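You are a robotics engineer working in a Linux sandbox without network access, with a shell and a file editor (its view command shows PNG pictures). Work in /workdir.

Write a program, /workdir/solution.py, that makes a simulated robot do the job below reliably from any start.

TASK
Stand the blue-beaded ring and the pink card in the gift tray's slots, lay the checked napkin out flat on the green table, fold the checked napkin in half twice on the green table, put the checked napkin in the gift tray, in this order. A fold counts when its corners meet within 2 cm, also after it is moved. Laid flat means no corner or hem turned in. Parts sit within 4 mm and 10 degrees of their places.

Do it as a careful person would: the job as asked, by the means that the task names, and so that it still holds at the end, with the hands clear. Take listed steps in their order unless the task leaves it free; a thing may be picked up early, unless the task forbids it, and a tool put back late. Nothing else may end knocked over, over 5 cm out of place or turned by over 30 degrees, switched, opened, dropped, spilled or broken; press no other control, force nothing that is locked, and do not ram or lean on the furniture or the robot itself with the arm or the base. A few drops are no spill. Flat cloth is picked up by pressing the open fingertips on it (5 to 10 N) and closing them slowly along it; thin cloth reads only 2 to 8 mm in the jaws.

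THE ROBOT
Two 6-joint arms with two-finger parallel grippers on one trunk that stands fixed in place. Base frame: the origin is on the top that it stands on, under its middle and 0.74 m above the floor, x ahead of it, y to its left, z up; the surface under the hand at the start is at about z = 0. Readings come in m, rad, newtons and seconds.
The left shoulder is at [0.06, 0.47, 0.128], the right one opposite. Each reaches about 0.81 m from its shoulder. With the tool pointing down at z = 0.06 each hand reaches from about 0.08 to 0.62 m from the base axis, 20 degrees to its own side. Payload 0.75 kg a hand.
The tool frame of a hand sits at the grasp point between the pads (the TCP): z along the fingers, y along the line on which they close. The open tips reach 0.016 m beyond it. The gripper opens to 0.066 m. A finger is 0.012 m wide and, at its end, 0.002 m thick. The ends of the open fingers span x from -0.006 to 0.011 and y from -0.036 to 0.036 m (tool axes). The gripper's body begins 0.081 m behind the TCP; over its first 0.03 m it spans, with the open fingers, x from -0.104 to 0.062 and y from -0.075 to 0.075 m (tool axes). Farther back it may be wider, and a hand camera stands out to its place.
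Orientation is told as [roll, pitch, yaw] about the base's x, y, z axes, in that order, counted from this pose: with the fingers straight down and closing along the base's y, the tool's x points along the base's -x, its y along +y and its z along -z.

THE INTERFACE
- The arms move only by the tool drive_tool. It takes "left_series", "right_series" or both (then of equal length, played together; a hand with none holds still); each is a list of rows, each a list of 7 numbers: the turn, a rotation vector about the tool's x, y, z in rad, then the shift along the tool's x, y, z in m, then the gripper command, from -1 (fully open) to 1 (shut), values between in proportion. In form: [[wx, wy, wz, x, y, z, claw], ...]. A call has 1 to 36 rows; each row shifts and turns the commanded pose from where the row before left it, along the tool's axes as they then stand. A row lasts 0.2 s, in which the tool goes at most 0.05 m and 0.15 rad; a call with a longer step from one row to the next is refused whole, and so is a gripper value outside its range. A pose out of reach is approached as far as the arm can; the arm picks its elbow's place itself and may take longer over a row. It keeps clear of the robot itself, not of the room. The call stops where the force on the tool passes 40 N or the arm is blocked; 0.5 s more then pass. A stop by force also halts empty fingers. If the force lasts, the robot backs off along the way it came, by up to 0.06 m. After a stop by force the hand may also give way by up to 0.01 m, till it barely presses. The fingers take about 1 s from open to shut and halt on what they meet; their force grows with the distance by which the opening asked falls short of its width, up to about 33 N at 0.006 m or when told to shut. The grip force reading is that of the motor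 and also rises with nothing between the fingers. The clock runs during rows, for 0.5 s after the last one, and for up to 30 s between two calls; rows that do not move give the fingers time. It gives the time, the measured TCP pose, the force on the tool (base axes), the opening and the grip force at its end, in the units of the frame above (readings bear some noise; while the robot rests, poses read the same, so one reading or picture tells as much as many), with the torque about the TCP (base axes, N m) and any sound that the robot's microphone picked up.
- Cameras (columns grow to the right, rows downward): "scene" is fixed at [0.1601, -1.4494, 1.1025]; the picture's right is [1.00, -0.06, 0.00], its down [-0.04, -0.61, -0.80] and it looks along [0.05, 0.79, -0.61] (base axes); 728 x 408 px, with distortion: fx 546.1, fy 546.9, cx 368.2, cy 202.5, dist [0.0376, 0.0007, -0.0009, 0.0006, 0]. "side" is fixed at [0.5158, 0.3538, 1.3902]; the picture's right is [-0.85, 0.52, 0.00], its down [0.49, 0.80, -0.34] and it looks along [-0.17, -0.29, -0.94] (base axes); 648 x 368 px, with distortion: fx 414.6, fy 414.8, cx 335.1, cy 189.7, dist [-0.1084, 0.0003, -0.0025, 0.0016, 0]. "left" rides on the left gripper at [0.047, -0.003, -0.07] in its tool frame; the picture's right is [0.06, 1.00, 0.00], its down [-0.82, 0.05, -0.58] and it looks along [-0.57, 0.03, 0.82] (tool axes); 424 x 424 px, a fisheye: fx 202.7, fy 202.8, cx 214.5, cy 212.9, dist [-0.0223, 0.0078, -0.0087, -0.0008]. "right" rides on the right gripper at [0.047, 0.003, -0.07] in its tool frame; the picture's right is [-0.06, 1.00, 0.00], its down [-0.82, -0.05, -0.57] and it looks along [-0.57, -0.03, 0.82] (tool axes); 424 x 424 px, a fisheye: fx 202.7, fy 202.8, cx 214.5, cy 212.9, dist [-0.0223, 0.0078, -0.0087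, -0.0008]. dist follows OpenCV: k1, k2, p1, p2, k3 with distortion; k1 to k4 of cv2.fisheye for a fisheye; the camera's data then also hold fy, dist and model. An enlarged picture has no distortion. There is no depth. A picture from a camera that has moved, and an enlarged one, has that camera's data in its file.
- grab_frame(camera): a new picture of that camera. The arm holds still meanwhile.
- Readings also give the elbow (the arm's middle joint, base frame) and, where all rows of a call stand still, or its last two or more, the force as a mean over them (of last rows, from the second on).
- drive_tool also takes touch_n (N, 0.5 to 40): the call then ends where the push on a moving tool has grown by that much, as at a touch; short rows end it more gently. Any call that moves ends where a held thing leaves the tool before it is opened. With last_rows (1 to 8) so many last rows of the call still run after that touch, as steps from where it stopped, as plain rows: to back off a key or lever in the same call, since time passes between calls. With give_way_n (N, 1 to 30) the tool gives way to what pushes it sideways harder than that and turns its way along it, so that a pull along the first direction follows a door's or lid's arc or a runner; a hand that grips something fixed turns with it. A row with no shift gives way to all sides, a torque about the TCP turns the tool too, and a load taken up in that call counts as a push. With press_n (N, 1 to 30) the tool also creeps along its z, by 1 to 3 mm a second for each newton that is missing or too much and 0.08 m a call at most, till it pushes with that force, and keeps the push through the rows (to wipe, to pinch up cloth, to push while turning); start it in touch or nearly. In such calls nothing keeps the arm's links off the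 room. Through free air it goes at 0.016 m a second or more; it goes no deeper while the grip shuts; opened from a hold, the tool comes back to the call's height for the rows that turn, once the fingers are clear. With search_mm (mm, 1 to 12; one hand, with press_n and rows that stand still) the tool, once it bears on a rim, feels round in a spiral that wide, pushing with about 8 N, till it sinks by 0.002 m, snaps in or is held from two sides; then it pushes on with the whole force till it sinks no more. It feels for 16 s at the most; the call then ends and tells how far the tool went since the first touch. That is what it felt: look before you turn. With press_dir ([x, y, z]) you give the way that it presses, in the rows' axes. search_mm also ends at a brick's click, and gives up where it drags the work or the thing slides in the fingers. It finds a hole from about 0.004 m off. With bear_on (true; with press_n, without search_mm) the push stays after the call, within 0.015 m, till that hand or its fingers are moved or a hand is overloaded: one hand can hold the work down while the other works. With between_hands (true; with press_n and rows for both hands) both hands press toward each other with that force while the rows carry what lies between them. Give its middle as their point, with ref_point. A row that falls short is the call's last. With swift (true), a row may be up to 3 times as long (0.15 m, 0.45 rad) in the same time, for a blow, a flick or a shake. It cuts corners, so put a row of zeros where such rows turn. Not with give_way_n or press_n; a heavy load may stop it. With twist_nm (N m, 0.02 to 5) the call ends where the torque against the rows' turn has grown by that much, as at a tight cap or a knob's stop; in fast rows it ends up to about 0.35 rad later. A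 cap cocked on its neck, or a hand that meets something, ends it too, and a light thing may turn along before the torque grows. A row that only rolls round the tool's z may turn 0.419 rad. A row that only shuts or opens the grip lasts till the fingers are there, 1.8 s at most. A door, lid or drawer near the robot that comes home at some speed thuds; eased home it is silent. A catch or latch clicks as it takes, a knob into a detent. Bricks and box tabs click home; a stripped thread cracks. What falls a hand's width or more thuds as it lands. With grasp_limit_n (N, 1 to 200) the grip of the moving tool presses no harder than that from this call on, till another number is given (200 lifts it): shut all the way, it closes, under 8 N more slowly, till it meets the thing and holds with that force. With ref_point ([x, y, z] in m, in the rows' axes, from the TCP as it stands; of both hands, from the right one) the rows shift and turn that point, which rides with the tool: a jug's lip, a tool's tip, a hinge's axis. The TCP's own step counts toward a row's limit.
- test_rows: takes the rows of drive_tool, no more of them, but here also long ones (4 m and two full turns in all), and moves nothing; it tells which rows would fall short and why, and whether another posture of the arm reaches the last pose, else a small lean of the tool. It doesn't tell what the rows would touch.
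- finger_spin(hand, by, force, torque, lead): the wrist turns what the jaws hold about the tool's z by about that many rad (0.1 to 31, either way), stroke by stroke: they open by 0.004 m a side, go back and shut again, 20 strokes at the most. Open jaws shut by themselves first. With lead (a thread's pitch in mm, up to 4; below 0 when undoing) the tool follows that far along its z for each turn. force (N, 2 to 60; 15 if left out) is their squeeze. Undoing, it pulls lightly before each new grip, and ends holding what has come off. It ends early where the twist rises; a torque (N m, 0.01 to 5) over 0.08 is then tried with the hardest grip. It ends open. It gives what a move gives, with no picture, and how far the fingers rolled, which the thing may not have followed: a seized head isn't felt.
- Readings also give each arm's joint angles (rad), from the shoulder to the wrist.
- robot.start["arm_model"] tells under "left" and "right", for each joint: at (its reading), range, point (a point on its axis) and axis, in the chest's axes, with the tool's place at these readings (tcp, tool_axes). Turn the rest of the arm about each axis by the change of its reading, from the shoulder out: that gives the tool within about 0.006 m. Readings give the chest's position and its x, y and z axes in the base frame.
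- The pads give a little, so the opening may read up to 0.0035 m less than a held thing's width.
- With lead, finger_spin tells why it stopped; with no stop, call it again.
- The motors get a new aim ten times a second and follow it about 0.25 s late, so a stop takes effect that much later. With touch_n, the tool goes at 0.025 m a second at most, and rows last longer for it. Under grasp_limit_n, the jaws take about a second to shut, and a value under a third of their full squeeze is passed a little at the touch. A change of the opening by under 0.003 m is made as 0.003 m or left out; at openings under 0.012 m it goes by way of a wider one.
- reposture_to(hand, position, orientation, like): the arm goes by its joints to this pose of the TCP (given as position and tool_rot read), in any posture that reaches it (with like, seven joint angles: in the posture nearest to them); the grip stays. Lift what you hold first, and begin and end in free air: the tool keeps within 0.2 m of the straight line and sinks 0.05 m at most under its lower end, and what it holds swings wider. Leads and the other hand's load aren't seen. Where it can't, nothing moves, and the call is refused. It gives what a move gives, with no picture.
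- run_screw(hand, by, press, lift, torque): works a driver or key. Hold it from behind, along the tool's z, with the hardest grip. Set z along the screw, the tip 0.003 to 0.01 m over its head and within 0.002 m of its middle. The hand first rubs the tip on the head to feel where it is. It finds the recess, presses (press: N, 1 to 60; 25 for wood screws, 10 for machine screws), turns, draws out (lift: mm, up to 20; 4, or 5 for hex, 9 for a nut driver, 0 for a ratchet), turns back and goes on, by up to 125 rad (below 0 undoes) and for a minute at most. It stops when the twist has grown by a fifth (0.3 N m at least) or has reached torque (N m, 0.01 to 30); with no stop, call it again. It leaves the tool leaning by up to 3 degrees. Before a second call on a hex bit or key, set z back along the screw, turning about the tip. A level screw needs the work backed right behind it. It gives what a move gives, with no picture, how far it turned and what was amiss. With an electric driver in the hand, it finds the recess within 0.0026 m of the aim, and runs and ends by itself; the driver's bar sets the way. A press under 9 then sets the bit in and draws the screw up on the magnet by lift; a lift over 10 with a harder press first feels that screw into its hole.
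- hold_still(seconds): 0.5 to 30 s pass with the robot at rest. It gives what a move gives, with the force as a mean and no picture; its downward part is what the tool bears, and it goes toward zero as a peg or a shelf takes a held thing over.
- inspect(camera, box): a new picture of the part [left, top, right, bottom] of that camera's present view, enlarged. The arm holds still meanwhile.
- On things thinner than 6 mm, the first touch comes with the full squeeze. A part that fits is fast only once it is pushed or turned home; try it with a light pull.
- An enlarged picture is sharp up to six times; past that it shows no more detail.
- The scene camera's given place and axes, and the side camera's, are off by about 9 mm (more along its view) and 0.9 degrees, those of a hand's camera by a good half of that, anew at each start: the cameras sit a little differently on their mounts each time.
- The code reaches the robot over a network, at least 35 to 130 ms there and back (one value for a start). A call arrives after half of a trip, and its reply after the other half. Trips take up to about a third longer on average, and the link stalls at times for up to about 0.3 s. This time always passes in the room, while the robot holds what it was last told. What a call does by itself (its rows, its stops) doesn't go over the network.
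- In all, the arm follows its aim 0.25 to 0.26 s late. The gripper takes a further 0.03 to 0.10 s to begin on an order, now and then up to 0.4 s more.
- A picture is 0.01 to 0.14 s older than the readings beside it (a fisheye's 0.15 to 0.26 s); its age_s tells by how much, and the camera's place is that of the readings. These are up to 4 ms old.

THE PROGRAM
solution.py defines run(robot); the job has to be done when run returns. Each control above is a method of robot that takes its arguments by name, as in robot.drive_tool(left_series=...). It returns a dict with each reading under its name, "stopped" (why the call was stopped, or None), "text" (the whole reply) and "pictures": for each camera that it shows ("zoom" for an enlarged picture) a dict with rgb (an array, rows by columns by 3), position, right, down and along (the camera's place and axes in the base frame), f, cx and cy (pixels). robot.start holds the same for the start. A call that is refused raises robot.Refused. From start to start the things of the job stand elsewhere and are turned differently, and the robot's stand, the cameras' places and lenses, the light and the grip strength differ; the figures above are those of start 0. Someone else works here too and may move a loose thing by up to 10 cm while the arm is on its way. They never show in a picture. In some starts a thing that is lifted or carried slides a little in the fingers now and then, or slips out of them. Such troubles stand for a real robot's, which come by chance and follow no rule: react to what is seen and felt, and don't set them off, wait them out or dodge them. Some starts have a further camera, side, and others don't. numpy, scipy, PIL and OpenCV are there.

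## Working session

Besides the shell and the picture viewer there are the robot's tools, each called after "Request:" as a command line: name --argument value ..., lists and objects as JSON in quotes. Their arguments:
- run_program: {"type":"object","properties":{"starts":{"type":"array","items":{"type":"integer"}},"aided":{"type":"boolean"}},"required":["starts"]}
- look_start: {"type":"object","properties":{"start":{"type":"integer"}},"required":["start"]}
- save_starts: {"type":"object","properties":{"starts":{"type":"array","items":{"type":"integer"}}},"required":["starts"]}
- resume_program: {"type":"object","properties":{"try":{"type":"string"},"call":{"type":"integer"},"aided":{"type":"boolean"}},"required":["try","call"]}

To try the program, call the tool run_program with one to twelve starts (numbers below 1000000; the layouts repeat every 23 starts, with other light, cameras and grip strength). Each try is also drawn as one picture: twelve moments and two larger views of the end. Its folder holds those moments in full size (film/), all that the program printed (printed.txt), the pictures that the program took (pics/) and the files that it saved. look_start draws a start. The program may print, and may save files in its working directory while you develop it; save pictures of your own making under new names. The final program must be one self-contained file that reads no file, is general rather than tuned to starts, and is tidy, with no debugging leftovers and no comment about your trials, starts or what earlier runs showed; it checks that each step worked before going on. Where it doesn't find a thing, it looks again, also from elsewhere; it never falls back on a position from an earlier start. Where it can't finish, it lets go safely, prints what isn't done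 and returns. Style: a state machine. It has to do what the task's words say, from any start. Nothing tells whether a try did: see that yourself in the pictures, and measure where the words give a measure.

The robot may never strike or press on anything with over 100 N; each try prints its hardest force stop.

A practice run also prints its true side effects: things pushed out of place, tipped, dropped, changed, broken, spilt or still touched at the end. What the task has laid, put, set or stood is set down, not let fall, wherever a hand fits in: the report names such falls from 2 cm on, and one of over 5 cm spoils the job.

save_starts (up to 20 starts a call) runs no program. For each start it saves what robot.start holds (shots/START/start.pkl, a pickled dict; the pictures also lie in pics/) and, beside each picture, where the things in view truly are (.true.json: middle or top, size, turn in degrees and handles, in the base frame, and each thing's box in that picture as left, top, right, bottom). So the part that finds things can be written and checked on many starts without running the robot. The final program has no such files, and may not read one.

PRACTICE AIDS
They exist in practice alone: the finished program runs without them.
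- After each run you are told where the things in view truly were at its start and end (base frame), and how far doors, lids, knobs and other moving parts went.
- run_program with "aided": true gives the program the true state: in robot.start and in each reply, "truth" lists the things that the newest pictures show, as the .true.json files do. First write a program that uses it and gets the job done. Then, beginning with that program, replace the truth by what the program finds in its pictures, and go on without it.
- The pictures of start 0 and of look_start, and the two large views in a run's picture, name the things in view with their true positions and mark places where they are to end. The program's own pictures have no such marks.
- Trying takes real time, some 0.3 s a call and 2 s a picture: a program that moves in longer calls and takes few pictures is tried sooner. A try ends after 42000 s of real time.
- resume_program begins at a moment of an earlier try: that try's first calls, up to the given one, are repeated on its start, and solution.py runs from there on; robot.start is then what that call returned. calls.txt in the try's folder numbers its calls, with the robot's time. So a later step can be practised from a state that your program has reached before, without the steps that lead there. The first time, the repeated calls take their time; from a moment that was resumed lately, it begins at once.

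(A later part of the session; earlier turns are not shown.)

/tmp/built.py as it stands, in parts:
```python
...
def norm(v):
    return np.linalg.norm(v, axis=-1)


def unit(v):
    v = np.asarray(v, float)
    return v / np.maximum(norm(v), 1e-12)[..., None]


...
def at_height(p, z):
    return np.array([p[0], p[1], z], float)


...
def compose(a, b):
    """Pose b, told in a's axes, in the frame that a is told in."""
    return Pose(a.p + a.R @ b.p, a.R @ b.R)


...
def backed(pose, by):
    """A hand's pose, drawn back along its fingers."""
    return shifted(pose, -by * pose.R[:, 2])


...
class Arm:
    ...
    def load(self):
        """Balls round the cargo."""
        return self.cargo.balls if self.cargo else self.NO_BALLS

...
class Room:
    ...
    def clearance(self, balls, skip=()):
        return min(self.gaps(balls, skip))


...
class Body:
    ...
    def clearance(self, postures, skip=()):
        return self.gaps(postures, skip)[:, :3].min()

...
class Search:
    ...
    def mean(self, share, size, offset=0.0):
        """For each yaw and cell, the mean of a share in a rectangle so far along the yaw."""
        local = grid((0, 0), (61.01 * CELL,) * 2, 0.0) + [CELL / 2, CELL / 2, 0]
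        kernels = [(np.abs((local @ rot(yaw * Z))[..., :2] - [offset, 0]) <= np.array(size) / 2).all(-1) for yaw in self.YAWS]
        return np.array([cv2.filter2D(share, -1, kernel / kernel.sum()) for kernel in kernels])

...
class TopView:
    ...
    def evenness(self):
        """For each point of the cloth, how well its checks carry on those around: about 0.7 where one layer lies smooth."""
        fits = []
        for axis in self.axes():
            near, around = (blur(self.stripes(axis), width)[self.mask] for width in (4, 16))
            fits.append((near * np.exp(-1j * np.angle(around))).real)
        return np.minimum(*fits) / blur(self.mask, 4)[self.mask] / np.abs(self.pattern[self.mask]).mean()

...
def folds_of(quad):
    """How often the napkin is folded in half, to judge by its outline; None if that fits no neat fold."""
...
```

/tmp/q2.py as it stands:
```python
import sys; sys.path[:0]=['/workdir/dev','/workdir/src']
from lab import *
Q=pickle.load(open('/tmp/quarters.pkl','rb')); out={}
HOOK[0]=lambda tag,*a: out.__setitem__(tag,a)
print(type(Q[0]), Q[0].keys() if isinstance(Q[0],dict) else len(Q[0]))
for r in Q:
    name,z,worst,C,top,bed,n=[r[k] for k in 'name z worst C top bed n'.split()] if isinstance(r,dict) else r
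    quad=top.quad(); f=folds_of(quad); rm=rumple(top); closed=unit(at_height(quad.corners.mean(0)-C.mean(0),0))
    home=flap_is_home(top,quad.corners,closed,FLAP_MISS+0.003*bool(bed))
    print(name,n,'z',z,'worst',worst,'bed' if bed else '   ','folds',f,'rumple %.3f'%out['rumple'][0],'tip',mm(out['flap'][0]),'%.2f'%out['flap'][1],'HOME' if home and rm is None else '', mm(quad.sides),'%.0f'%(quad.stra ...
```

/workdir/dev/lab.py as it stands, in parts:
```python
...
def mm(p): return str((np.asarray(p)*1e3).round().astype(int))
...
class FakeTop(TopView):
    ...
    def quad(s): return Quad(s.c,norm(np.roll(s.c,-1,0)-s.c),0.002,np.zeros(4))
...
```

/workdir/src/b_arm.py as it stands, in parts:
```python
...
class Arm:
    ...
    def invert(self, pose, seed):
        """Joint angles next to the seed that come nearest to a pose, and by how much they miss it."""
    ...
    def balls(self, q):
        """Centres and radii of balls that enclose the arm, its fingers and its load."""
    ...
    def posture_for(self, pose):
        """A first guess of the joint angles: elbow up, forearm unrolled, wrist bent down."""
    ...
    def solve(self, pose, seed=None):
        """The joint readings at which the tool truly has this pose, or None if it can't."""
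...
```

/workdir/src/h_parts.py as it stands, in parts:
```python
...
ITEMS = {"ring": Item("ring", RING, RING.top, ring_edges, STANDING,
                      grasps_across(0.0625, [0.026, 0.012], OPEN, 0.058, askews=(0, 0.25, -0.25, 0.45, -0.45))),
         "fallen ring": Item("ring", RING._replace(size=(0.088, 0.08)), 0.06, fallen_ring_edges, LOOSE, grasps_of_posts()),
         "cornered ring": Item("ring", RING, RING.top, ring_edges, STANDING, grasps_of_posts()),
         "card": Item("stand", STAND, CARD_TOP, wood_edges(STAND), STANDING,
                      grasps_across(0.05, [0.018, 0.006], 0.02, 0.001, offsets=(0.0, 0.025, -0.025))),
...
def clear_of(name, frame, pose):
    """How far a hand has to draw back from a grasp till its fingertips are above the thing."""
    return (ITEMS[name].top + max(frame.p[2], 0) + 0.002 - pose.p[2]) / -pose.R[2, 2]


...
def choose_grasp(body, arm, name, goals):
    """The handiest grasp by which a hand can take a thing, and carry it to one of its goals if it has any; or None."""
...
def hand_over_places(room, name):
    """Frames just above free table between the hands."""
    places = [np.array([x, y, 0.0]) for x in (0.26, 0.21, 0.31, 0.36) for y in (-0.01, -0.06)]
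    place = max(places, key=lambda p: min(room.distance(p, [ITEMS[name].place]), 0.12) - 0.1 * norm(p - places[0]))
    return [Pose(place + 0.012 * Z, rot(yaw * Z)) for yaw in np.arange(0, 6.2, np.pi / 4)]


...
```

```bash
cd /workdir && cat > /tmp/h2.py <<'E'
import sys; sys.path[:0]=['/workdir/dev','/workdir/src']
from lab import *
H=sum((pickle.load(open(f'/tmp/halves{i}.pkl','rb')) for i in(0,1)),[])
rows=[]
for name,C,top in H:
    q=top.quad(); c=q.corners
    closed=unit(at_height(c.mean(0)-C.mean(0),0)); along=np.cross(Z,closed)
    ks=np.argsort(c@closed)[:2]; ks=ks[np.argsort(c[ks]@along)]
    s=''; worst=0
    ev=top.evenness(); inner=top.depth[top.mask]>0.016
    for k in ks:
        ways=unit(c[k]-c[[k-1,k-3]]); ways=ways[np.argsort(-np.abs(ways@closed))]
        pair=C[np.argsort(norm((C-c[k])[:,:2]))[:2]]; pair=pair[np.argsort(-pair[:,2])]
        tip=top.tip(c[k]-0.003*ways.sum(0),ways)
        e=ev[norm(top.cloth-tip+0.02*ways.sum(0))<0.015].mean()
        worst=max(worst,norm(pair[0]-pair[1]))
        s+=' | top %-9s bot %-9s tip %-9s e%.2f'%(mm((pair[0]-c[k])@ways.T),mm((pair[1]-c[k])@ways.T),mm((tip-c[k])@ways.T),e)
    rows.append((worst,'%s w%2.0f f%s%s %s s%.0f c%.0f r%.3f'%(name,worst*1e3,folds_of(q),s,mm(np.sort(q.sides)),q.strays*1e3,q.cuts.max()*1e3,(ev[inner]<0.2).mean())))
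for w,r in sorted(rows): print(r)
E
python /tmp/h2.py; python /tmp/q2.py
```

```text
099/95/103 w 3 f1 | top [-9 -3]   bot [-11  -4] tip [-1 -1]   e0.80 | top [-13   2] bot [-16   1] tip [-2  2]   e0.70 [172 172 344 344] s4 c5 r0.000
099/95/113 w 4 f1 | top [-5 -7]   bot [-7 -9]   tip [-3 -1]   e0.50 | top [-7 10]   bot [-9  9]   tip [-1  5]   e0.78 [168 171 336 340] s5 c5 r0.000
092/61/307 w 5 f1 | top [-1 -7]   bot [-3 -5]   tip [-2  1]   e0.42 | top [-4  2]   bot [-8  4]   tip [ 0 -1]   e0.86 [177 178 340 341] s3 c5 r0.002
099/83/195 w 5 fNone | top [-12  -7] bot [-13 -12] tip [-7 -7]   e0.66 | top [-10  -8] bot [-9 -3]   tip [-10 -11] e0.74 [171 172 315 358] s5 c12 r0.044
091/61/307 w 6 f1 | top [-1 -7]   bot [-4 -5]   tip [-1  2]   e0.44 | top [-3  2]   bot [-9  4]   tip [ 0 -1]   e0.88 [177 177 340 344] s2 c5 r0.000
093/61/307 w 6 f1 | top [ 0 -8]   bot [-2 -5]   tip [-2  1]   e0.42 | top [-3  2]   bot [-8  3]   tip [ 0 -1]   e0.87 [177 177 342 344] s2 c5 r0.001
094/61/307 w 6 f1 | top [ 0 -7]   bot [-3 -5]   tip [-1  2]   e0.45 | top [-2  2]   bot [-8  4]   tip [ 0 -1]   e0.84 [176 176 340 344] s2 c5 r0.000
09/117/149 w 6 f1 | top [-2 -2]   bot [-8  0]   tip [-3  2]   e0.41 | top [-7  3]   bot [-8  0]   tip [-1  4]   e0.88 [173 174 338 345] s3 c6 r0.000
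09/117/139 w 6 f1 | top [-2 -3]   bot [-8 -2]   tip [-2  0]   e0.74 | top [-9  0]   bot [-11  -2] tip [-4  2]   e0.80 [173 174 343 346] s5 c9 r0.000
108/86/292 w 6 f1 | top [-7 -3]   bot [-7 -8]   tip [ 5 -2]   e0.40 | top [-3  2]   bot [-7  5]   tip [1 6]     e0.80 [161 171 335 348] s4 c5 r0.000
099/83/177 w 7 f1 | top [-5 -8]   bot [-11  -9] tip [-2 -1]   e0.70 | top [-3 -2]   bot [-2 -6]   tip [-1 -2]   e0.79 [170 173 351 354] s4 c6 r0.035
095/84/135 w 7 f1 | top [-1 -4]   bot [-7  0]   tip [-3 -3]   e0.43 | top [-2  0]   bot [-1  3]   tip [1 7]     e0.87 [170 172 340 347] s3 c11 r0.000
095/84/124 w 7 f1 | top [-3 -6]   bot [-9 -2]   tip [-1 -3]   e0.74 | top [-3  2]   bot [-6 -1]   tip [-1  4]   e0.79 [171 172 348 350] s3 c10 r0.000
108/86/282 w 8 f1 | top [-9 -3]   bot [-10   2] tip [ 3 -2]   e0.65 | top [-9 -4]   bot [-15  -1] tip [-3  1]   e0.85 [167 172 341 344] s4 c6 r0.000
099/98/178 w10 f1 | top [-1 -2]   bot [-6 -6]   tip [-2 -2]   e0.75 | top [ 0 -7]   bot [-8 -2]   tip [ 1 -5]   e0.82 [173 174 347 352] s3 c7 r0.000
103/79/145 w10 f1 | top [-6 -5]   bot [ 1 -9]   tip [-2 -4]   e0.44 | top [-9  5]   bot [0 9]     tip [  6 -15] e0.84 [170 170 336 344] s2 c7 r0.000
099/98/188 w10 f1 | top [ 1 -1]   bot [-4 -4]   tip [-4 -2]   e0.41 | top [ 2 -8]   bot [-7 -2]   tip [ 2 -4]   e0.84 [171 173 346 349] s2 c6 r0.000
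103/79/135 w10 f1 | top [-4 -5]   bot [-11   0] tip [-2  0]   e0.68 | top [-17   1] bot [-7  6]   tip [2 5]     e0.85 [170 174 340 344] s2 c5 r0.000
108/88/583 w11 f1 | top [-5 -1]   bot [-10   1] tip [1 1]     e0.73 | top [-7 -2]   bot [-18  -4] tip [0 2]     e0.78 [173 174 344 349] s2 c5 r0.000
109/82/298 w11 f1 | top [-5 -8]   bot [-16  -5] tip [-4  0]   e0.39 | top [-8  4]   bot [-11   1] tip [1 7]     e0.85 [173 174 337 347] s3 c10 r0.000
109/82/287 w11 f1 | top [ 0 -5]   bot [-11  -2] tip [0 2]     e0.65 | top [-6 -2]   bot [-10  -5] tip [1 4]     e0.94 [171 174 342 350] s2 c7 r0.000
108/88/593 w12 f1 | top [-6 -2]   bot [-11   0] tip [-2  1]   e0.47 | top [-4  1]   bot [-16  -1] tip [1 4]     e0.74 [172 173 337 344] s4 c5 r0.000
09/108/417 w13 f1 | top [-2  3]   bot [-6  3]   tip [-1  1]   e0.58 | top [ 6 -8]   bot [-6 -9]   tip [0 0]     e0.99 [167 175 345 347] s5 c12 r0.000
09/108/427 w13 f1 | top [-7  4]   bot [-10   5] tip [0 1]     e0.38 | top [ 2 -9]   bot [-10 -10] tip [1 3]     e0.93 [162 174 342 350] s4 c13 r0.020
09/106/313 w13 f1 | top [-16 -14] bot [-8 -4]   tip [-10  -9] e0.55 | top [ -5 -10] bot [-11   0] tip [-9 -2]   e0.95 [163 174 351 360] s8 c9 r0.000
09/107/247 w13 fNone | top [-11 -10] bot [-12   0] tip [ -5 -11] e0.64 | top [-13 -13] bot [-19  -2] tip [9 0]     e0.52 [157 177 339 357] s5 c18 r0.009
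108/87/376 w13 f1 | top [-6 -8]   bot [-12  -1] tip [1 1]     e0.45 | top [1 4]     bot [-8  2]   tip [1 5]     e0.76 [166 173 336 348] s4 c6 r0.000
108/87/365 w13 f1 | top [-9 -6]   bot [-14   1] tip [-1  0]   e0.67 | top [-4  2]   bot [-15   1] tip [-2  3]   e0.82 [174 174 342 344] s2 c8 r0.008
09/106/324 w13 f1 | top [-12 -12] bot [-5 -2]   tip [-10  -8] e0.41 | top [-4 -7]   bot [-9  3]   tip [-9  1]   e0.81 [167 176 346 350] s9 c11 r0.001
09/118/145 w14 f1 | top [-3 -9]   bot [-17 -11] tip [-4 -1]   e0.43 | top [-3  9]   bot [-17   9] tip [1 5]     e0.87 [173 176 336 342] s2 c4 r0.000
108/90/382 w14 f1 | top [-4 -8]   bot [ 3 -8]   tip [ 0 -3]   e0.69 | top [-2  5]   bot [-16   5] tip [-2  1]   e0.99 [172 174 346 348] s9 c6 r0.000
09/118/135 w16 f1 | top [-8 -2]   bot [-22  -5] tip [-3  0]   e0.74 | top [-12   1] bot [-28   0] tip [-2  0]   e0.88 [174 177 342 346] s3 c5 r0.000
09/120/275 w17 fNone | top [-6  5]   bot [-4 -9]   tip [  0 -13] e0.58 | top [-15  -4] bot [ -5 -17] tip [ 8 -1]   e0.31 [167 174 342 360] s3 c15 r0.000
109/92/467 w17 f1 | top [-13  -9] bot [-24   1] tip [ 7 -1]   e0.02 | top [-19 -14] bot [-6 -7]   tip [-10 -11] e0.66 [171 173 345 358] s4 c13 r0.005
109/92/477 w18 f1 | top [-11 -15] bot [-22  -5] tip [9 0]     e-0.03 | top [-18  -6] bot [-5  1]   tip [-8 -8]   e0.75 [171 173 348 353] s3 c11 r0.001
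108/88/358 w18 f1 | top [-6 -5]   bot [-24  -5] tip [-4  0]   e0.48 | top [-5  4]   bot [-15   2] tip [1 3]     e0.91 [167 171 340 342] s4 c9 r0.009
108/88/348 w18 f1 | top [-6 -4]   bot [-24  -3] tip [-4  0]   e0.64 | top [-5 -1]   bot [-16  -3] tip [-1 -1]   e0.84 [168 176 340 347] s4 c8 r0.000
109/92/229 w22 fNone | top [-15   1] bot [ -9 -19] tip [-1  2]   e0.34 | top [-18  -4] bot [-13 -22] tip [-14  -3] e0.79 [165 173 342 366] s4 c14 r0.010
109/91/341 w22 fNone | top [ -7 -13] bot [-18   4] tip [0 8]     e-0.02 | top [ -7 -17] bot [-17  -2] tip [ 8 -2]   e0.49 [163 178 337 361] s8 c15 r0.014
095/94/192 w24 f1 | top [ -6 -14] bot [-19  -1] tip [ -1 -11] e0.95 | top [-1 -1]   bot [-11  -6] tip [0 1]     e0.72 [163 178 347 353] s9 c15 r0.000
108/85/451 w24 fNone | top [  0 -11] bot [-18   4] tip [-2  8]   e0.23 | top [ 2 -4]   bot [-19 -15] tip [-1  1]   e0.76 [171 177 345 356] s3 c18 r0.004
103/95/142 w27 f1 | top [-6 -7]   bot [-10 -17] tip [-6 -1]   e0.44 | top [-19 -15] bot [-13  11] tip [3 1]     e0.59 [169 169 341 341] s5 c9 r0.000
103/95/131 w27 f1 | top [-11  -1] bot [-14 -11] tip [-3  1]   e0.78 | top [-27 -21] bot [-20   5] tip [ 0 -2]   e0.60 [172 174 342 345] s3 c12 r0.012
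109/82/560 w27 fNone | top [ -3 -17] bot [-21   3] tip [-14   1] e0.70 | top [ -5 -19] bot [-7 -5]   tip [-1  7]   e0.31 [167 176 333 354] s8 c17 r0.004
109/82/547 w29 fNone | top [ -5 -22] bot [-22   1] tip [6 2]     e0.36 | top [-14  -1] bot [ -2 -16] tip [ -1 -12] e1.03 [171 172 339 359] s4 c20 r0.000
09/107/432 w30 fNone | top [-18   1] bot [-13 -16] tip [ -4 -15] e0.68 | top [-19  -2] bot [-26 -32] tip [ 7 -1]   e0.58 [164 178 336 360] s4 c17 r0.009
09/100/150 w30 fNone | top [-2 -3]   bot [-32   2] tip [-12  -9] e0.42 | top [ -6 -17] bot [-26   3] tip [2 6]     e0.53 [170 172 331 344] s3 c18 r0.038
09/101/212 w33 f1 | top [-12  -5] bot [  1 -13] tip [  0 -10] e0.44 | top [-1  0]   bot [-33   7] tip [  2 -14] e0.25 [171 173 334 342] s6 c10 r0.043
09/101/202 w34 f1 | top [ -2 -10] bot [-16  -3] tip [ 0 -9]   e0.70 | top [-5 -3]   bot [-37   4] tip [-2  6]   e0.48 [171 172 334 350] s5 c9 r0.021
108/89/350 w34 f1 | top [ 2 -6]   bot [-7 -5]   tip [0 0]     e0.38 | top [-12 -31] bot [-4  1]   tip [0 6]     e0.73 [172 172 338 345] s3 c8 r0.000
109/91/406 w34 fNone | top [-29   3] bot [-3 -5]   tip [-6  5]   e0.18 | top [-35   2] bot [-3 -6]   tip [ 9 -8]   e0.90 [157 161 329 333] s10 c8 r0.192
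108/89/340 w36 f1 | top [ 2 -7]   bot [-6 -6]   tip [2 1]     e0.75 | top [-18 -33] bot [-8  0]   tip [2 2]     e0.66 [171 173 345 351] s3 c7 r0.000
103/83/186 w38 f1 | top [-10 -11] bot [-35 -39] tip [-6 -6]   e-0.01 | top [-7 -3]   bot [-3 -5]   tip [0 3]     e0.68 [170 173 351 354] s4 c9 r0.010
103/83/196 w38 f1 | top [-9 -9]   bot [-33 -38] tip [-3 -6]   e0.15 | top [-5  0]   bot [-1 -2]   tip [0 5]     e0.68 [172 176 347 350] s6 c9 r0.002
09/100/474 w39 f1 | top [-10  -8] bot [ -7 -16] tip [-9 -2]   e0.50 | top [-38 -12] bot [-5  8]   tip [-11  -5] e0.56 [167 172 340 347] s9 c14 r0.051
09/100/464 w41 f1 | top [-14  -4] bot [-12 -13] tip [-12  -1] e0.72 | top [-45 -16] bot [-9  4]   tip [-12  -8] e0.33 [169 172 335 349] s8 c13 r0.048
<class 'tuple'> 7
073/6/165 2 z 27 worst None bed folds 2 rumple 0.114 tip [-1 -6] 0.77  [171 172 178 162] 5 [ 6 12  3  3]
073/6/177 2 z 24 worst None bed folds 2 rumple 0.017 tip [ -7 -10] 0.44  [177 174 165 169] 5 [16  5  4  2]
073/6/189 2 z 22 worst None bed folds 2 rumple 0.004 tip [-4 -3] 0.56 HOME [173 178 169 171] 5 [12  7  5  7]
074/6/167 2 z 18 worst 11 bed folds 2 rumple 0.000 tip [6 2] 0.70 HOME [175 169 177 175] 3 [11  4  3  3]
075/6/166 2 z 33 worst 17 bed folds 2 rumple 0.155 tip [-3  1] 0.34  [170 170 179 168] 2 [1 2 5 3]
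076/6/179 2 z 18 worst 11 bed folds 2 rumple 0.000 tip [5 3] 0.48 HOME [172 175 178 175] 2 [ 7  6  4 12]
076/6/191 2 z 18 worst 11 bed folds 2 rumple 0.000 tip [3 1] 0.63 HOME [168 172 178 171] 2 [6 4 2 9]
076/6/211 2 z 23 worst 12 bed folds 2 rumple 0.000 tip [ 5 -1] 0.39 HOME [164 165 160 164] 3 [6 5 5 1]
077/58/359 2 z 38 worst 41 bed folds None rumple 0.258 tip [3 8] -0.24  [177 186 181 144] 7 [ 5 23  7  5]
077/58/377 2 z 34 worst 40 bed folds None rumple 0.142 tip [-7 -9] 0.35  [179 194 174 139] 7 [ 4 27  6  7]
077/61/321 2 z 33 worst 28 bed folds 2 rumple 0.102 tip [ 1 -3] 0.77  [174 175 177 174] 3 [4 7 4 4]
077/61/333 2 z 30 worst 30 bed folds 2 rumple 0.219 tip [-5  1] 0.62  [175 174 178 172] 3 [2 8 4 5]
077/61/345 2 z 32 worst 35 bed folds 2 rumple 0.213 tip [-9  6] 0.27  [174 179 173 175] 2 [8 7 5 2]
077/61/357 2 z 32 worst 38 bed folds 2 rumple 0.248 tip [ -5 -15] 0.21  [172 178 175 174] 3 [9 8 6 1]
077/61/369 2 z 34 worst 37 bed folds 2 rumple 0.198 tip [-10   5] 0.20  [174 177 179 172] 2 [11  7  6  1]
077/61/380 2 z 33 worst 36 bed folds 2 rumple 0.158 tip [-2  3] 0.09  [174 176 178 171] 3 [9 7 6 0]
077/61/392 2 z 35 worst 37 bed folds 2 rumple 0.177 tip [-5  4] 0.14  [174 176 179 171] 2 [11  7  6  0]
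077/61/404 2 z 33 worst 40 bed folds 2 rumple 0.274 tip [ -5 -15] 0.20  [166 175 181 171] 3 [11  3  7  1]
077/61/416 2 z 32 worst 39 bed folds 2 rumple 0.303 tip [ -5 -15] 0.12  [165 175 180 171] 2 [9 3 6 1]
077/61/428 2 z 31 worst 40 bed folds 2 rumple 0.390 tip [ -7 -11] 0.14  [163 176 180 171] 3 [10  2  8  1]
077/61/440 2 z 32 worst 41 bed folds 2 rumple 0.412 tip [-7 -9] 0.14  [161 175 181 171] 3 [9 2 7 2]
077/61/451 2 z 32 worst 40 bed folds 2 rumple 0.409 tip [-7 -9] 0.14  [161 175 180 171] 4 [9 2 6 2]
077/61/463 2 z 33 worst 40 bed folds 2 rumple 0.412 tip [-7 -9] 0.14  [161 175 180 171] 3 [10  2  6  1]
077/61/475 2 z 33 worst 42 bed folds 2 rumple 0.428 tip [ -7 -12] 0.16  [163 175 181 171] 4 [10  2  6  1]
077/61/491 2 z 39 worst 36 bed folds None rumple 0.241 tip [-10  -3] 0.44  [171 162 177 173] 4 [10  5 22  4]
079/61/325 2 z 26 worst 37 bed folds 2 rumple 0.019 tip [ -9 -12] 0.55  [181 178 179 157] 3 [ 7  6 14  1]
080/61/325 2 z 24 worst 11 bed folds 2 rumple 0.000 tip [-7  0] 0.55 HOME [181 177 184 174] 3 [ 6  5  5 10]
084/61/320 2 z 23 worst 34 bed folds None rumple 0.022 tip [-1  2] 0.43  [184 185 177 188] 2 [ 7  4  6 23]
087/61/326 2 z 25 worst 17 bed folds 2 rumple 0.034 tip [-12  -2] 0.61  [181 169 185 171] 1 [ 5  3 11  3]
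087/61/337 2 z 25 worst 18 bed folds 2 rumple 0.045 tip [-15   4] 0.60  [179 175 174 178] 2 [4 3 2 9]
088/61/323 2 z 17 worst 14 bed folds 2 rumple 0.001 tip [-14  -6] 0.51  [180 173 177 175] 1 [5 4 5 4]
088/61/334 2 z 18 worst 16 bed folds 2 rumple 0.000 tip [-14  -1] 0.54  [179 176 175 171] 3 [3 3 3 4]
088/61/364 2 z 25 worst 27 bed folds 2 rumple 0.000 tip [0 5] 0.25 HOME [173 165 169 164] 5 [3 9 1 2]
089/61/323 2 z 18 worst 15 bed folds 2 rumple 0.000 tip [-4 -2] 0.50 HOME [179 174 179 172] 1 [5 4 6 3]
089/61/334 2 z 19 worst 16 bed folds 2 rumple 0.004 tip [-4  0] 0.28 HOME [177 174 176 174] 2 [3 3 4 5]
089/61/351 2 z 18 worst 15 bed folds 2 rumple 0.003 tip [-6  0] 0.36 HOME [176 168 179 176] 2 [4 4 4 6]
089/61/380 2 z 21 worst 6 bed folds 2 rumple 0.000 tip [0 2] 0.27 HOME [162 163 167 169] 2 [4 6 3 3]
090/72/448 2 z 22 worst 28 bed folds 2 rumple 0.051 tip [-11  -2] -0.02  [178 176 183 173] 2 [5 6 5 8]
090/72/459 2 z 22 worst 28 bed folds 2 rumple 0.041 tip [-13   1] 0.28  [176 173 177 176] 2 [4 5 5 4]
090/72/488 2 z 31 worst 21 bed folds None rumple 0.025 tip [-11  -2] 0.19  [159 159 170 174] 4 [ 3 16  1  4]
090/73/315 2 z 18 worst 11 bed folds 2 rumple 0.000 tip [0 2] 0.68 HOME [178 170 184 174] 2 [ 5  4  3 16]
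090/73/326 2 z 17 worst 11 bed folds 2 rumple 0.000 tip [-2  3] 0.58 HOME [172 172 174 178] 2 [12  2  2  3]
090/73/355 2 z 25 worst 13 bed folds 2 rumple 0.000 tip [3 4] 0.33 HOME [165 163 163 175] 3 [8 7 2 4]
090/74/433 2 z 41 worst 32 bed folds 2 rumple 0.191 tip [7 1] 0.20  [175 173 165 171] 2 [7 6 7 1]
090/74/444 2 z 42 worst 30 bed folds 2 rumple 0.213 tip [7 4] 0.19  [173 176 174 173] 2 [4 7 5 5]
090/74/474 2 z 27 worst 31 bed folds 2 rumple 0.000 tip [1 3] 0.25 HOME [165 161 172 174] 5 [2 2 5 7]
090/75/437 2 z 27 worst 43 bed folds None rumple 0.136 tip [ -6 -13] 0.27  [178 170 175 171] 8 [10  6  7  9]
090/75/452 2 z 20 worst None bed folds None rumple 0.136 tip [ 2 -8] 0.02  [179 209 168 170] 6 [ 4 36  1  9]
092/61/339 2 z 25 worst 24 bed folds None rumple 0.046 tip [1 2] 0.48  [179 170 177 188] 4 [ 4  6  8 28]
093/61/333 2 z 22 worst 23 bed folds 2 rumple 0.003 tip [ -1 -10] 0.37 HOME [180 172 178 174] 5 [4 4 3 5]
095/84/164 2 z 20 worst 25 bed folds 2 rumple 0.000 tip [-12   7] 0.69  [180 172 174 173] 5 [5 6 5 2]
099/95/141 2 z 33 worst 7 bed folds 2 rumple 0.247 tip [-5 -5] 0.62  [173 171 175 173] 3 [3 5 5 3]
099/95/152 2 z 27 worst 7 bed folds 2 rumple 0.218 tip [-3 -1] 0.69  [175 174 173 173] 1 [5 7 5 5]
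099/95/176 2 z 39 worst 18 bed folds 2 rumple 0.239 tip [-5  2] 0.31  [165 161 166 163] 2 [5 3 3 2]
099/98/224 2 z 36 worst None bed folds 2 rumple 0.234 tip [  8 -12] 0.40  [180 178 173 171] 4 [5 7 3 1]
099/98/236 2 z 32 worst None bed folds 2 rumple 0.269 tip [ 6 -5] 0.72  [174 174 180 173] 3 [2 6 6 5]
099/98/260 2 z 28 worst None bed folds 2 rumple 0.146 tip [  0 -11] 0.25  [165 162 170 178] 4 [ 2  8  1 14]
108/86/316 2 z 33 worst 18 bed folds 2 rumple 0.100 tip [-4 -4] 0.39  [175 170 175 172] 1 [4 5 5 5]
108/86/328 2 z 33 worst 8 bed folds 2 rumple 0.124 tip [-4 -1] 0.56  [174 172 171 174] 2 [4 5 4 3]
108/86/354 2 z 27 worst 18 bed folds 2 rumple 0.004 tip [4 4] 0.31 HOME [175 158 161 170] 4 [13  5  4  2]
108/87/401 2 z 17 worst 24 bed folds 2 rumple 0.000 tip [-12   2] 0.44 HOME [176 175 170 172] 2 [3 8 5 2]
108/87/414 2 z 16 worst 21 bed folds 2 rumple 0.004 tip [-13  -4] 0.50 HOME [170 174 177 168] 4 [2 5 5 5]
108/88/382 2 z 24 worst 24 bed folds 2 rumple 0.091 tip [-11  -6] 0.56  [176 174 173 173] 4 [5 7 3 2]
108/88/617 2 z 15 worst 16 bed folds 2 rumple 0.000 tip [ -1 -11] 0.43 HOME [176 174 180 172] 4 [3 4 7 4]
108/89/374 2 z 28 worst 20 bed folds 2 rumple 0.020 tip [ 8 -8] -0.12  [179 179 176 170] 4 [ 6 10 10  2]
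108/89/385 2 z 25 worst 23 bed folds 2 rumple 0.007 tip [ -1 -15] 0.33  [171 182 180 162] 4 [ 1  9 14  1]
```

```bash
cd /workdir && sed -n 1,150p src/h_parts.py; cat src/b_arm.py | sed -n 1,140p
```

```text
from g_cloth import *

# ---------------------------------------------------------------------------- handling the rigid things

FOOT = 0.078                    # length of the ring's and the card's lower edge
SLOT_LIP, SLOT_FLOOR = 0.025, 0.013

# A hand's pose in a thing's frame, with the opening beforehand and the width that is held.
Grasp = namedtuple("Grasp", "awkward pose opening width")
# A thing's place in the room, its shape, its height with all on it, its edges, how it may lie, and its grasps.
Item = namedtuple("Item", "place shape top edges spread grasps")
# A thing in a hand: its name, its frame in the hand's, balls round it, and the grasp.
Cargo = namedtuple("Cargo", "name held balls grasp")


def grasps_across(height, depths, opening, width, offsets=(0.0,), askews=(0.0,)):
    """Grasps that close across a thing's length at a height, with the fingertips so much deeper; handiest first."""
    grasps = []
    for lean, depth, offset, askew, turn in itertools.product(np.arange(-12, 13) * 0.075, depths, offsets, askews, (0, np.pi)):
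        R = attitude(turn + askew, lean)
        if offset * R[0, 2] < 0.015:
            awkward = 4 * lean ** 2 + 0.5 * lean + 4 * abs(askew) + 40 * abs(offset) + 80 * (depths[0] - depth)
            grasps.append(Grasp(awkward, Pose(offset * X + height * Z + depth * R[:, 2], R), opening, width))
    return sorted(grasps, key=lambda grasp: grasp.awkward)


def grasps_of_posts():
    """Grasps of the two large beads of either post, from aslant, that pass under the medallion."""
    grasps = []
    for rank, (outward, lean) in enumerate(np.radians([(45, 50), (40, 46), (40, 56), (55, 53)])):
        for side, face, turn in itertools.product((1, -1), (1, -1), (0, np.pi)):
            toward = -face * (np.pi / 2 + side * outward)
            R = attitude(toward + turn, lean, toward)
            grasps.append(Grasp(0.3 * rank + 0.1 * turn, Pose([side * 0.035, 0, 0.042] + 0.005 * R[:, 2], R), 0.028, 0.018))
    return sorted(grasps, key=lambda grasp: grasp.awkward)


def fallen_ring_edges(picture, camera):
    return bead_edges(picture, camera) + ring_edges(picture, camera)[:int(camera[2] > RING.top + 0.02)]


STAND_GRASPS = grasps_across(0.017, [0.008], 0.044, 0.031, offsets=(0.0, 0.03, -0.03))
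ITEMS = {"ring": Item("ring", RING, RING.top, ring_edges, STANDING,
                      grasps_across(0.0625, [0.026, 0.012], OPEN, 0.058, askews=(0, 0.25, -0.25, 0.45, -0.45))),
         "fallen ring": Item("ring", RING._replace(size=(0.088, 0.08)), 0.06, fallen_ring_edges, LOOSE, grasps_of_posts()),
         "cornered ring": Item("ring", RING, RING.top, ring_edges, STANDING, grasps_of_posts()),
         "card": Item("stand", STAND, CARD_TOP, wood_edges(STAND), STANDING,
                      grasps_across(0.05, [0.018, 0.006], 0.02, 0.001, offsets=(0.0, 0.025, -0.025))),
         "full stand": Item("stand", STAND, CARD_TOP, wood_edges(STAND), STANDING, STAND_GRASPS),
         "stand": Item("stand", STAND, STAND.top, wood_edges(STAND), STANDING, STAND_GRASPS),
         "block": Item("block", BLOCK, BLOCK.top, wood_edges(BLOCK), STANDING,
                       grasps_across(0.018, [0.008], 0.052, 0.037, offsets=(0.0, 0.03, -0.03)))}


def look_at(body, arm, target, toward, distance=0.17):
    """A list with a picture of the table round a point, the fingers leaning about toward a bearing; or an empty one."""
    poses, costs = [], []
    for lean, way, turn in itertools.product((0.1, 0.4, 0.7), np.arange(0, 6, np.pi / 4), (0, 1.2, -1.2)):
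        R = attitude(bearing(target - arm.shoulder) + turn, lean, way)
        poses.append(Pose(at_height(target, 0.04) - R @ [arm.mount.p[0], 0, distance], R))
        costs.append(3 * norm(lean * heading(way) - 0.35 * heading(toward)))
    for choice in body.ranked(arm, poses, costs)[:4]:
        try:
            body.travel(body.alone(arm, choice.q), widths=None if arm.cargo else {arm: OPEN})
            return [body.look(arm)]
        except NoWay:
            continue
    return []


def find_tray(body, tray):
    """The tray's x, y and yaw, from looks at where it was and round there."""
    pictures = []
    for shift, toward in ((0 * X, 0.0), (0 * X, 2.5), (0.08 * Y, -1.5), (-0.08 * Y, 1.0), (0.08 * X, 0.5)):
        pictures += look_at(body, body.right, at_height(tray, 0) + shift, toward, 0.24)
        for guess in (tray, guess_tray(pictures)) if len(pictures) > 1 else ():
            seen, agreeing = (None, 0) if guess is None else fit_tray(pictures, guess)
            LOG('tray', seen, agreeing)
            if agreeing > 0.4:
                return seen
    raise Unseen("the tray is nowhere to be seen")


def spot(room, name, pictures, centre, side):
    """A thing's frame in a square round a point, as these pictures show it; or None."""
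    if name == "fallen ring":
        return spot_fallen_ring(pictures, room)
    search, item = Search(pictures, room, centre, side), ITEMS[name]
    if name == "ring":
        box = search.ring()
    elif name in ("card", "full stand"):
        box = search.stand()
    else:
        box = search.empty(item.shape, [box for key, box in room.boxes.items() if key in {"stand", "block"} - {item.place}])
    return box and frame_of(box)


def has_fallen(frame):
    return frame.R[2, 2] < 0.9


def note_place(room, name, frame):
    item = ITEMS["fallen ring" if name.endswith("ring") and has_fallen(frame) else name.replace("fallen ", "")]
    middle = frame.p + frame.R[:, 2] * item.shape.top / 2
    room.frames[item.place] = frame
    room.boxes[item.place] = Box(at_height(middle, 0), bearing(frame.R[:, 0]), item.shape.size, item.top + max(frame.p[2], 0))


def nearest_arm(body, point):
    return min(body.arms, key=lambda arm: norm(point - arm.shoulder))


def confirm(body, name, frame):
    """A thing's frame as a look from close by shows it, or None if it isn't about there."""
    arm = nearest_arm(body, frame.p)
    if not look_at(body, arm, frame.p, bearing(frame.p - arm.shoulder), 0.14):
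        return frame
    seen = measure(body, arm, name, frame, (0.01, 0.01, 0.008, 0.05, 0.08, 0.1) if name.endswith("ring") else None)
    if seen is None or has_fallen(seen) or box_distance(body.room.boxes["slots"], at_height(seen.p, 0)) < 0:
        return seen
    return level(seen, 0.0)


def find(body, name, near):
    """Find a thing by looking round a point in widening circles."""
    room, pictures = body.room, []
    places = [near + radius * heading(angle) for radius, angles in ((0, (0, 0)), (0.12, (0, 2, 4)), (0.3, range(6)))
              for angle in angles]
    for k, place in enumerate(place for place in places if room.on_table(place) > 0.03):
        arm = nearest_arm(body, place)
        pictures += look_at(body, arm, place, bearing(place - arm.shoulder) + 1.5 * (-1) ** k)
        for kind in [name] + ["fallen ring"] * (name == "ring") if len(pictures) > 1 else ():
            frame = spot(room, kind, pictures, near, 0.4 if k < 4 else 0.8)
            frame = frame and confirm(body, kind, frame)
            if frame and name != "ring" and ITEMS[name].place in room.frames:
                frame = max(both_ways(frame), key=lambda way: way.R[:, 0] @ room.frames[ITEMS[name].place].R[:, 0])
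            if frame:
                return note_place(room, name, frame)
    raise Unseen(f"the {name} is nowhere to be seen")


def level(frame, z):
    return Pose(at_height(frame.p, z), rot(bearing(frame.R[:, 0]) * Z))


def both_ways(frame, lift=0.0):
    return [compose(frame, Pose(lift * Z, rot(turn * Z))) for turn in (0, np.pi)]


def best_fit(picture, frame, edges, spread, slides=False):
from a_head import *

# ---------------------------------------------------------------------------- arms


class Arm:
    """One arm: its kinematics, the errors of its readings, and what it was last told."""

    JOINTS = [0, 1, 3, 4, 5, 6]
    # Spread of the errors: joint zeros, place and tilt of the base, place and turn of the camera.
    SPREAD = np.array([0.03] * 6 + [0.003] * 3 + [0.003] * 2 + [0.006] * 3 + [0.007] * 3)
    STIFFNESS = np.array([200.0, 400.0, 190.0, 50.0, 50.0, 20.0])       # of the joints, N m per rad
    # Balls that enclose the gripper's body and camera: x, y, z from the fingertips, and radius.
    HAND = np.array([[0.045, 0.0, -0.09, 0.025], [-0.09, 0.0, -0.112, 0.022], [-0.045, 0.0, -0.125, 0.035],
                     [0.0, 0.055, -0.12, 0.03], [0.0, -0.055, -0.12, 0.03], [0.0, 0.0, -0.14, 0.045]])
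    FINGER = np.array([[-0.005, 0.016, -0.068, 0.026], [-0.003, 0.011, -0.04, 0.018], [-0.001, 0.005, -0.015, 0.011]])
    SOLID = 16                                                          # so many balls come before the fingers'
    NO_BALLS = np.zeros((0, 4))
    # The robot keeps these balls of the hand out of a drum of this radius and height round the arm's base.
    ENVELOPE = np.array([[x, side * y, z, radius] for side in (1, -1) for x, y, z, radius in (
        (-0.006, 0.034, -0.054, 0.023), (-0.067, 0.028, -0.117, 0.022), (0.029, 0.038, -0.102, 0.024))])
    DRUM = np.array([0.117, 0.083])

    def __init__(self, start, name):
        self.name = name
        self.side = 1 if name == "left" else -1
        model = start["arm_model"][name]
        chest, axes = np.array(start["chest position"]), np.array(start["chest axes"])
        self.zero = np.array(model["at"])[self.JOINTS]
        self.limits = np.array(model["range"])[self.JOINTS]
        self.points = np.array(model["point"])[self.JOINTS] @ axes + chest
        self.axes = unit(np.array(model["axis"])[self.JOINTS] @ axes)
        R = nearest_rotation((np.array(model["tool_axes"]) @ axes).T)
        self.tool = Pose(np.array(model["tcp"]) @ axes + chest + R @ TIP, R)
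        self.shoulder = self.points[1]
        self.errors = np.zeros(len(self.SPREAD))
        self.read(start)
        self.mount = compose(inverse(self.reading), camera_pose(start["pictures"][name]))
        self.bias, self.push = np.zeros(6), np.zeros(3)
        self.berth = 0.008                  # that the hand gives the drum
        self.cargo = None                   # the rigid thing in the hand
        self.width = OPEN if self.gap > OPEN - 0.003 else self.gap
        self.take_reading_as_command()

    @contextmanager
    def supposing(self, width):
        """Lets a plan try out other openings and cargo."""
        kept, self.width = (self.width, self.cargo), width
        try:
            yield
        finally:
            self.width, self.cargo = kept

    def read(self, reply):
        R = Rotation.from_euler("xyz", reply[self.name + "_tool_rot"]).as_matrix() @ DOWN
        self.reading = Pose(reply[self.name + "_position"] + R @ TIP, R)
        self.q = self.joints_of(self.reading, np.array(reply[self.name + "_joint angles"])[self.JOINTS])
        self.gap = reply[self.name + "_grip_width"]
        self.force = np.array(reply.get(self.name + "_mean force", reply[self.name + "_force"]))

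    def take_reading_as_command(self):
        self.command, self.goal, self.way = self.reading, self.q, np.zeros(6)

    def chain(self, q):
        """Tool pose, and a point and the direction of each joint's axis, at these joint angles."""
        R, t = np.eye(3), np.zeros(3)
        points, axes = np.empty((6, 3)), np.empty((6, 3))
        for j in range(6):
            points[j], axes[j] = R @ self.points[j] + t, R @ self.axes[j]
            R = R @ rot(self.axes[j] * (q[j] - self.zero[j]))
            t = points[j] - R @ self.points[j]
        return Pose(R @ self.tool.p + t, R @ self.tool.R), points, axes

    def invert(self, pose, seed):
        """Joint angles next to the seed that come nearest to a pose, and by how much they miss it."""
        q = np.array(seed, float)
        for _ in range(25):
            (p, R), points, axes = self.chain(q)
            miss = np.r_[pose.p - p, 0.2 * rotvec(pose.R @ R.T)]
            if norm(miss) < 1e-6:
                break
            J = np.r_[np.cross(axes, p - points).T, 0.2 * axes.T]
            step = np.linalg.solve(J.T @ J + 1e-6 * np.eye(6), J.T @ miss)
            q += step * min(1.0, 0.5 / np.abs(step).max())
        return q, norm(miss)

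    def joints_of(self, reading, seed):
        q, miss = self.invert(reading, seed)
        return q if miss < 1e-4 and np.abs(q - seed).max() < 0.005 else np.array(seed)

    def pose_at(self, q, errors=None):
        """Where the tool truly is when the joints read q."""
        e = self.errors if errors is None else errors
        p, R = self.chain(q + e[:6])[0]
        tilt = rot([e[9], e[10], 0.0])
        return Pose(self.shoulder + tilt @ (p - self.shoulder) + e[6:9], tilt @ R)

    def mount_with(self, errors):
        return Pose(self.mount.p + errors[11:14], rot(errors[14:17]) @ self.mount.R)

    def camera_at(self, q, errors=None):
        e = self.errors if errors is None else errors
        return compose(self.pose_at(q, e), self.mount_with(e))

    @property
    def parked(self):
        """Joint angles at which the arm is out of the other one's way."""
        return self.solve(self.upright(np.array([0.34, 0.44 * self.side, 0.24]), -0.5 * self.side))

    @property
    def load(self):
        """Balls round the cargo."""
        return self.cargo.balls if self.cargo else self.NO_BALLS

    @property
    def pose(self):
        return self.pose_at(self.q)

    @property
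    def aim(self):
        return self.pose_at(self.goal)

    def balls(self, q):
        """Centres and radii of balls that enclose the arm, its fingers and its load."""
        (p, R), points, axes = self.chain(q + self.errors[:6])
        shoulder, elbow, wrist = points[[1, 2, 4]]
        knee = elbow + 0.06 * np.sign(self.axes[1] @ np.cross(self.tool.p - self.shoulder, Z)) * unit(
            np.cross(axes[1], elbow - shoulder))
        finger = self.FINGER + [0, self.width / 2, 0, 0]
        hand = np.r_[self.HAND, finger, finger * [1, -1, 1, 1], self.load]
        centres = np.r_[np.linspace(shoulder, knee, 5)[1:], np.linspace(elbow, wrist, 6), p + hand[:, :3] @ R.T]
        return centres, np.r_[[0.045] * 10, hand[:, 3]]

    def posture_for(self, pose):
        """A first guess of the joint angles: elbow up, forearm unrolled, wrist bent down."""
        out = pose.p - 0.216 * pose.R[:, 2] - self.shoulder
        sense = self.axes[0, 2]
        q = np.array([sense * bearing(out), 0.0, 1.5, 0.0, 1.5, 0.0])
        R = self.chain(q)[0].R
        swing = np.cross(R[:, 2], pose.R[:, 2])
```

```bash
cd /workdir && cat > /tmp/r106.py <<'E'
import sys,pickle,time; sys.path[:0]=['/workdir/dev','/workdir/src']
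from lab import *
import i_job, h_parts
from i_job import *
n,start,T,job,st=pickle.load(open('runs/109_start106/c049.pkl','rb'))
b=job.body; room=b.room; f=room.frames['ring']; print(np.round(f.p,3),np.round(f.R,2)); arm=b.left
print('limits',np.round(arm.limits,2).tolist())
for g in ITEMS['fallen ring'].grasps:
    pose=compose(f,g.pose); arm.width=g.opening
    s=''
    for by in(0,clear_of('fallen ring',f,pose)+0.025):
        P=backed(pose,by); q=arm.solve(P)
        s+=' | '+('none %s'%np.round(arm.invert(P,arm.posture_for(P))[0],2) if q is None else '%.3f'%room.clearance(arm.balls(q),skip=['ring','napkin','bed']))
    if pose.R[2,2]<-0.3: print('%.2f'%g.awkward,np.round(pose.R[:,2],2),s)
print(choose_grasp(b,arm,'fallen ring',[]), choose_grasp(b,arm,'fallen ring',hand_over_places(room,'ring')))
E
python /tmp/r106.py; sed -n 140,207p src/b_arm.py; sed -n 420,430p src/h_parts.py
```

```text
[-0.032  0.291  0.007] [[ 0.39 -0.36  0.85]
 [ 0.92  0.15 -0.36]
 [-0.    0.92  0.39]]
limits [[-3.05, 3.05], [-1.82, 1.22], [0.03, 3.11], [-3.05, 3.05], [-1.83, 2.2], [-3.05, 3.05]]
0.00 [-0.56 -0.35 -0.75]  | none [ 0.86 -0.35  2.91  0.93  0.97 -0.67] | none [ 0.42 -0.56  2.72  0.59  1.47 -0.62]
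0.00 [-0.14  0.65 -0.75]  | 0.041 | -0.014
0.30 [-0.57 -0.26 -0.78]  | none [ 0.94 -0.31  2.85  0.85  0.97 -0.49] | 0.013
0.30 [-0.22  0.59 -0.78]  | 0.049 | 0.013
0.31 [-0.56 -0.35 -0.75]  | none [ 0.86 -0.38  2.93  0.92  0.98 -3.8 ] | none [ 0.4  -0.59  2.73  0.58  1.49  2.52]
0.31 [-0.14  0.65 -0.75]  | 0.041 | -0.017
0.60 [-0.46 -0.39 -0.8 ]  | none [ 0.98 -0.52  2.95  0.9   0.87 -0.42] | 0.004
0.60 [-0.04  0.59 -0.8 ]  | 0.050 | 0.001
0.61 [-0.57 -0.26 -0.78]  | none [ 0.94 -0.35  2.87  0.84  0.98 -3.61] | 0.010
0.61 [-0.22  0.59 -0.78]  | 0.049 | 0.009
0.90 [-0.6  -0.46 -0.65]  | none [ 0.67 -0.24  2.96  1.03  1.03 -1.07] | none [ 0.15 -0.45  2.74  0.57  1.54 -0.99]
0.90 [-0.1   0.75 -0.66]  | 0.020 | -0.045
0.91 [-0.46 -0.39 -0.8 ]  | none [ 0.99 -0.56  2.97  0.89  0.87 -3.53] | 0.003
0.91 [-0.04  0.59 -0.8 ]  | 0.050 | 0.001
1.21 [-0.6  -0.46 -0.65]  | none [ 0.65 -0.27  2.98  1.01  1.04  2.07] | none [ 0.11 -0.47  2.76  0.55  1.56  2.13]
1.21 [-0.1   0.75 -0.66]  | 0.019 | -0.052
Grasp(awkward=0.3, pose=Pose(p=array([-0.0327, -0.0028,  0.0385]), R=array([[-0.4465,  0.766 ,  0.4624],
       [ 0.5321,  0.6428, -0.551 ],
       [-0.7193,  0.    , -0.6947]])), opening=0.028, width=0.018) Grasp(awkward=0.3, pose=Pose(p=array([-0.0327, -0.0028,  0.0385]), R=array([[-0.4465,  0.766 ,  0.4624],
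       [ 0.5321,  0.6428, -0.551 ],
       [-0.7193,  0.    , -0.6947]])), opening=0.028, width=0.018)
        swing = np.cross(R[:, 2], pose.R[:, 2])
        R = rot(unit(swing) * np.arctan2(norm(swing), R[:, 2] @ pose.R[:, 2])) @ R
        q[5] = np.sign(self.axes[5] @ self.tool.R[:, 2]) * rotvec(R.T @ pose.R)[2]
        return q

    def solve(self, pose, seed=None):
        """The joint readings at which the tool truly has this pose, or None if it can't."""
        e = self.errors
        untilt = rot([-e[9], -e[10], 0.0])
        ideal = Pose(self.shoulder + untilt @ (pose.p - self.shoulder - e[6:9]), untilt @ pose.R)
        q, miss = self.invert(ideal, self.posture_for(ideal) if seed is None else seed + e[:6])
        q -= e[:6]
        if seed is None:
            q[5] = wrap(q[5])
        return q if miss < 1e-4 and self.margin(q) > 0 else None

    def upright(self, tip, yaw, least=0.0):
        """The pose at a point that leans outward no more than the arm needs to reach it."""
        upper, fore, hand = norm(np.diff([self.shoulder, self.points[2], self.points[4], self.tool.p], axis=0))
        out, leans = tip - self.shoulder, np.arange(least, 1.75, 0.02)
        far, high = norm(out[:2]) - hand * np.sin(leans), out[2] + hand * np.cos(leans)
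        span = np.hypot(far, high)
        dip = np.arccos(np.clip((span ** 2 + fore ** 2 - upper ** 2) / (2 * span * fore), -1, 1))
        bend = np.pi / 2 - leans + np.arctan2(high, far) - dip
        strain = np.maximum(span - upper - fore + 0.036, 0) * 30 + np.maximum(bend - self.limits[4, 1] + 0.2, 0)
        return Pose(np.asarray(tip, float), attitude(yaw, leans[np.argmin(strain + 0.3 * leans)], bearing(out)))

    def margin(self, q):
        """How far a posture is from the joints' ends, a straight elbow, a straight wrist and the arm's base."""
        ends = min((q - self.limits[:, 0]).min(), (self.limits[:, 1] - q).min()) - 0.05
        p, R = self.chain(q)[0]
        base = drum_distance(self.shoulder, self.DRUM, p + self.ENVELOPE[:, :3] @ R.T) - self.ENVELOPE[:, 3]
        return min(ends, q[2] - 0.4, q[4] - 0.2, 20 * (base.min() - self.berth))

    def lead(self, q):
        """By how much the joints' command has to lead them against sag and friction, and to push."""
        (p, _), points, axes = self.chain(q)
        reach = norm((points[4] - self.shoulder)[:2])
        sag = np.array([0.0, -0.05 * reach, -0.0045, 0.0, -0.0015, 0.0])
        friction = np.array([0.0033, 0.009 + 0.018 * reach, 0.006, 0.0025, 0.003, 0.005])
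        return self.bias + sag + self.way * friction + np.cross(axes, p - points) @ self.push / self.STIFFNESS

    def learn(self):
        """At rest in free air: take up a part of what the joints that moved fell short of their goal."""
        short = 0.6 * np.clip(self.goal - self.q, -0.02, 0.02) * (np.abs(self.way) == 1)
        self.bias, self.goal = self.bias + short, self.goal - short

    def order(self, q, width):
        """The pose to command next, so that the joints go to q, and the gripper's value for this width."""
        self.way = np.clip(self.way + (q - self.goal) / 0.001, -1, 1)
        self.goal, self.width = q, width
        self.command = self.chain(q + self.lead(q))[0]
        return self.command, np.clip(1 - 2 * width / OPEN, -1, 1)


def drive_row(old, new, claw):
    shift, turn = compose(inverse(old), new)
    return [float(v) for v in np.r_[rotvec(turn), shift + TIP - turn @ TIP, claw]]


def rows_between(a, b, step, turn):
    """How many rows it takes from one pose to another."""
    return int(max(1, np.ceil(norm(b.p - a.p) / step), np.ceil(norm(rotvec(b.R @ a.R.T)) / turn)))


def camera_pose(data):
    axes = np.array([data["right"], data["down"], data["along"]], float)
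    return Pose(np.array(data["position"], float), nearest_rotation(axes.T))
    place = max(places, key=lambda p: min(room.distance(p, [ITEMS[name].place]), 0.12) - 0.1 * norm(p - places[0]))
    return [Pose(place + 0.012 * Z, rot(yaw * Z)) for yaw in np.arange(0, 6.2, np.pi / 4)]


def places_aside(room, frame):
    """Frames just above free table, near a block's and clear of the work with the napkin."""
    points = grid((0.3, 0.3), (0.6, 0.5), 0.0)[::10, ::10].reshape(-1, 3)
    goals = []
    for turn in (0, np.pi / 4, -np.pi / 4, np.pi / 2):
        yaw = bearing(frame.R[:, 0]) + turn
        corners = points[:, None] + rectangle((0, 0), yaw, BLOCK.size, 0.0)
```

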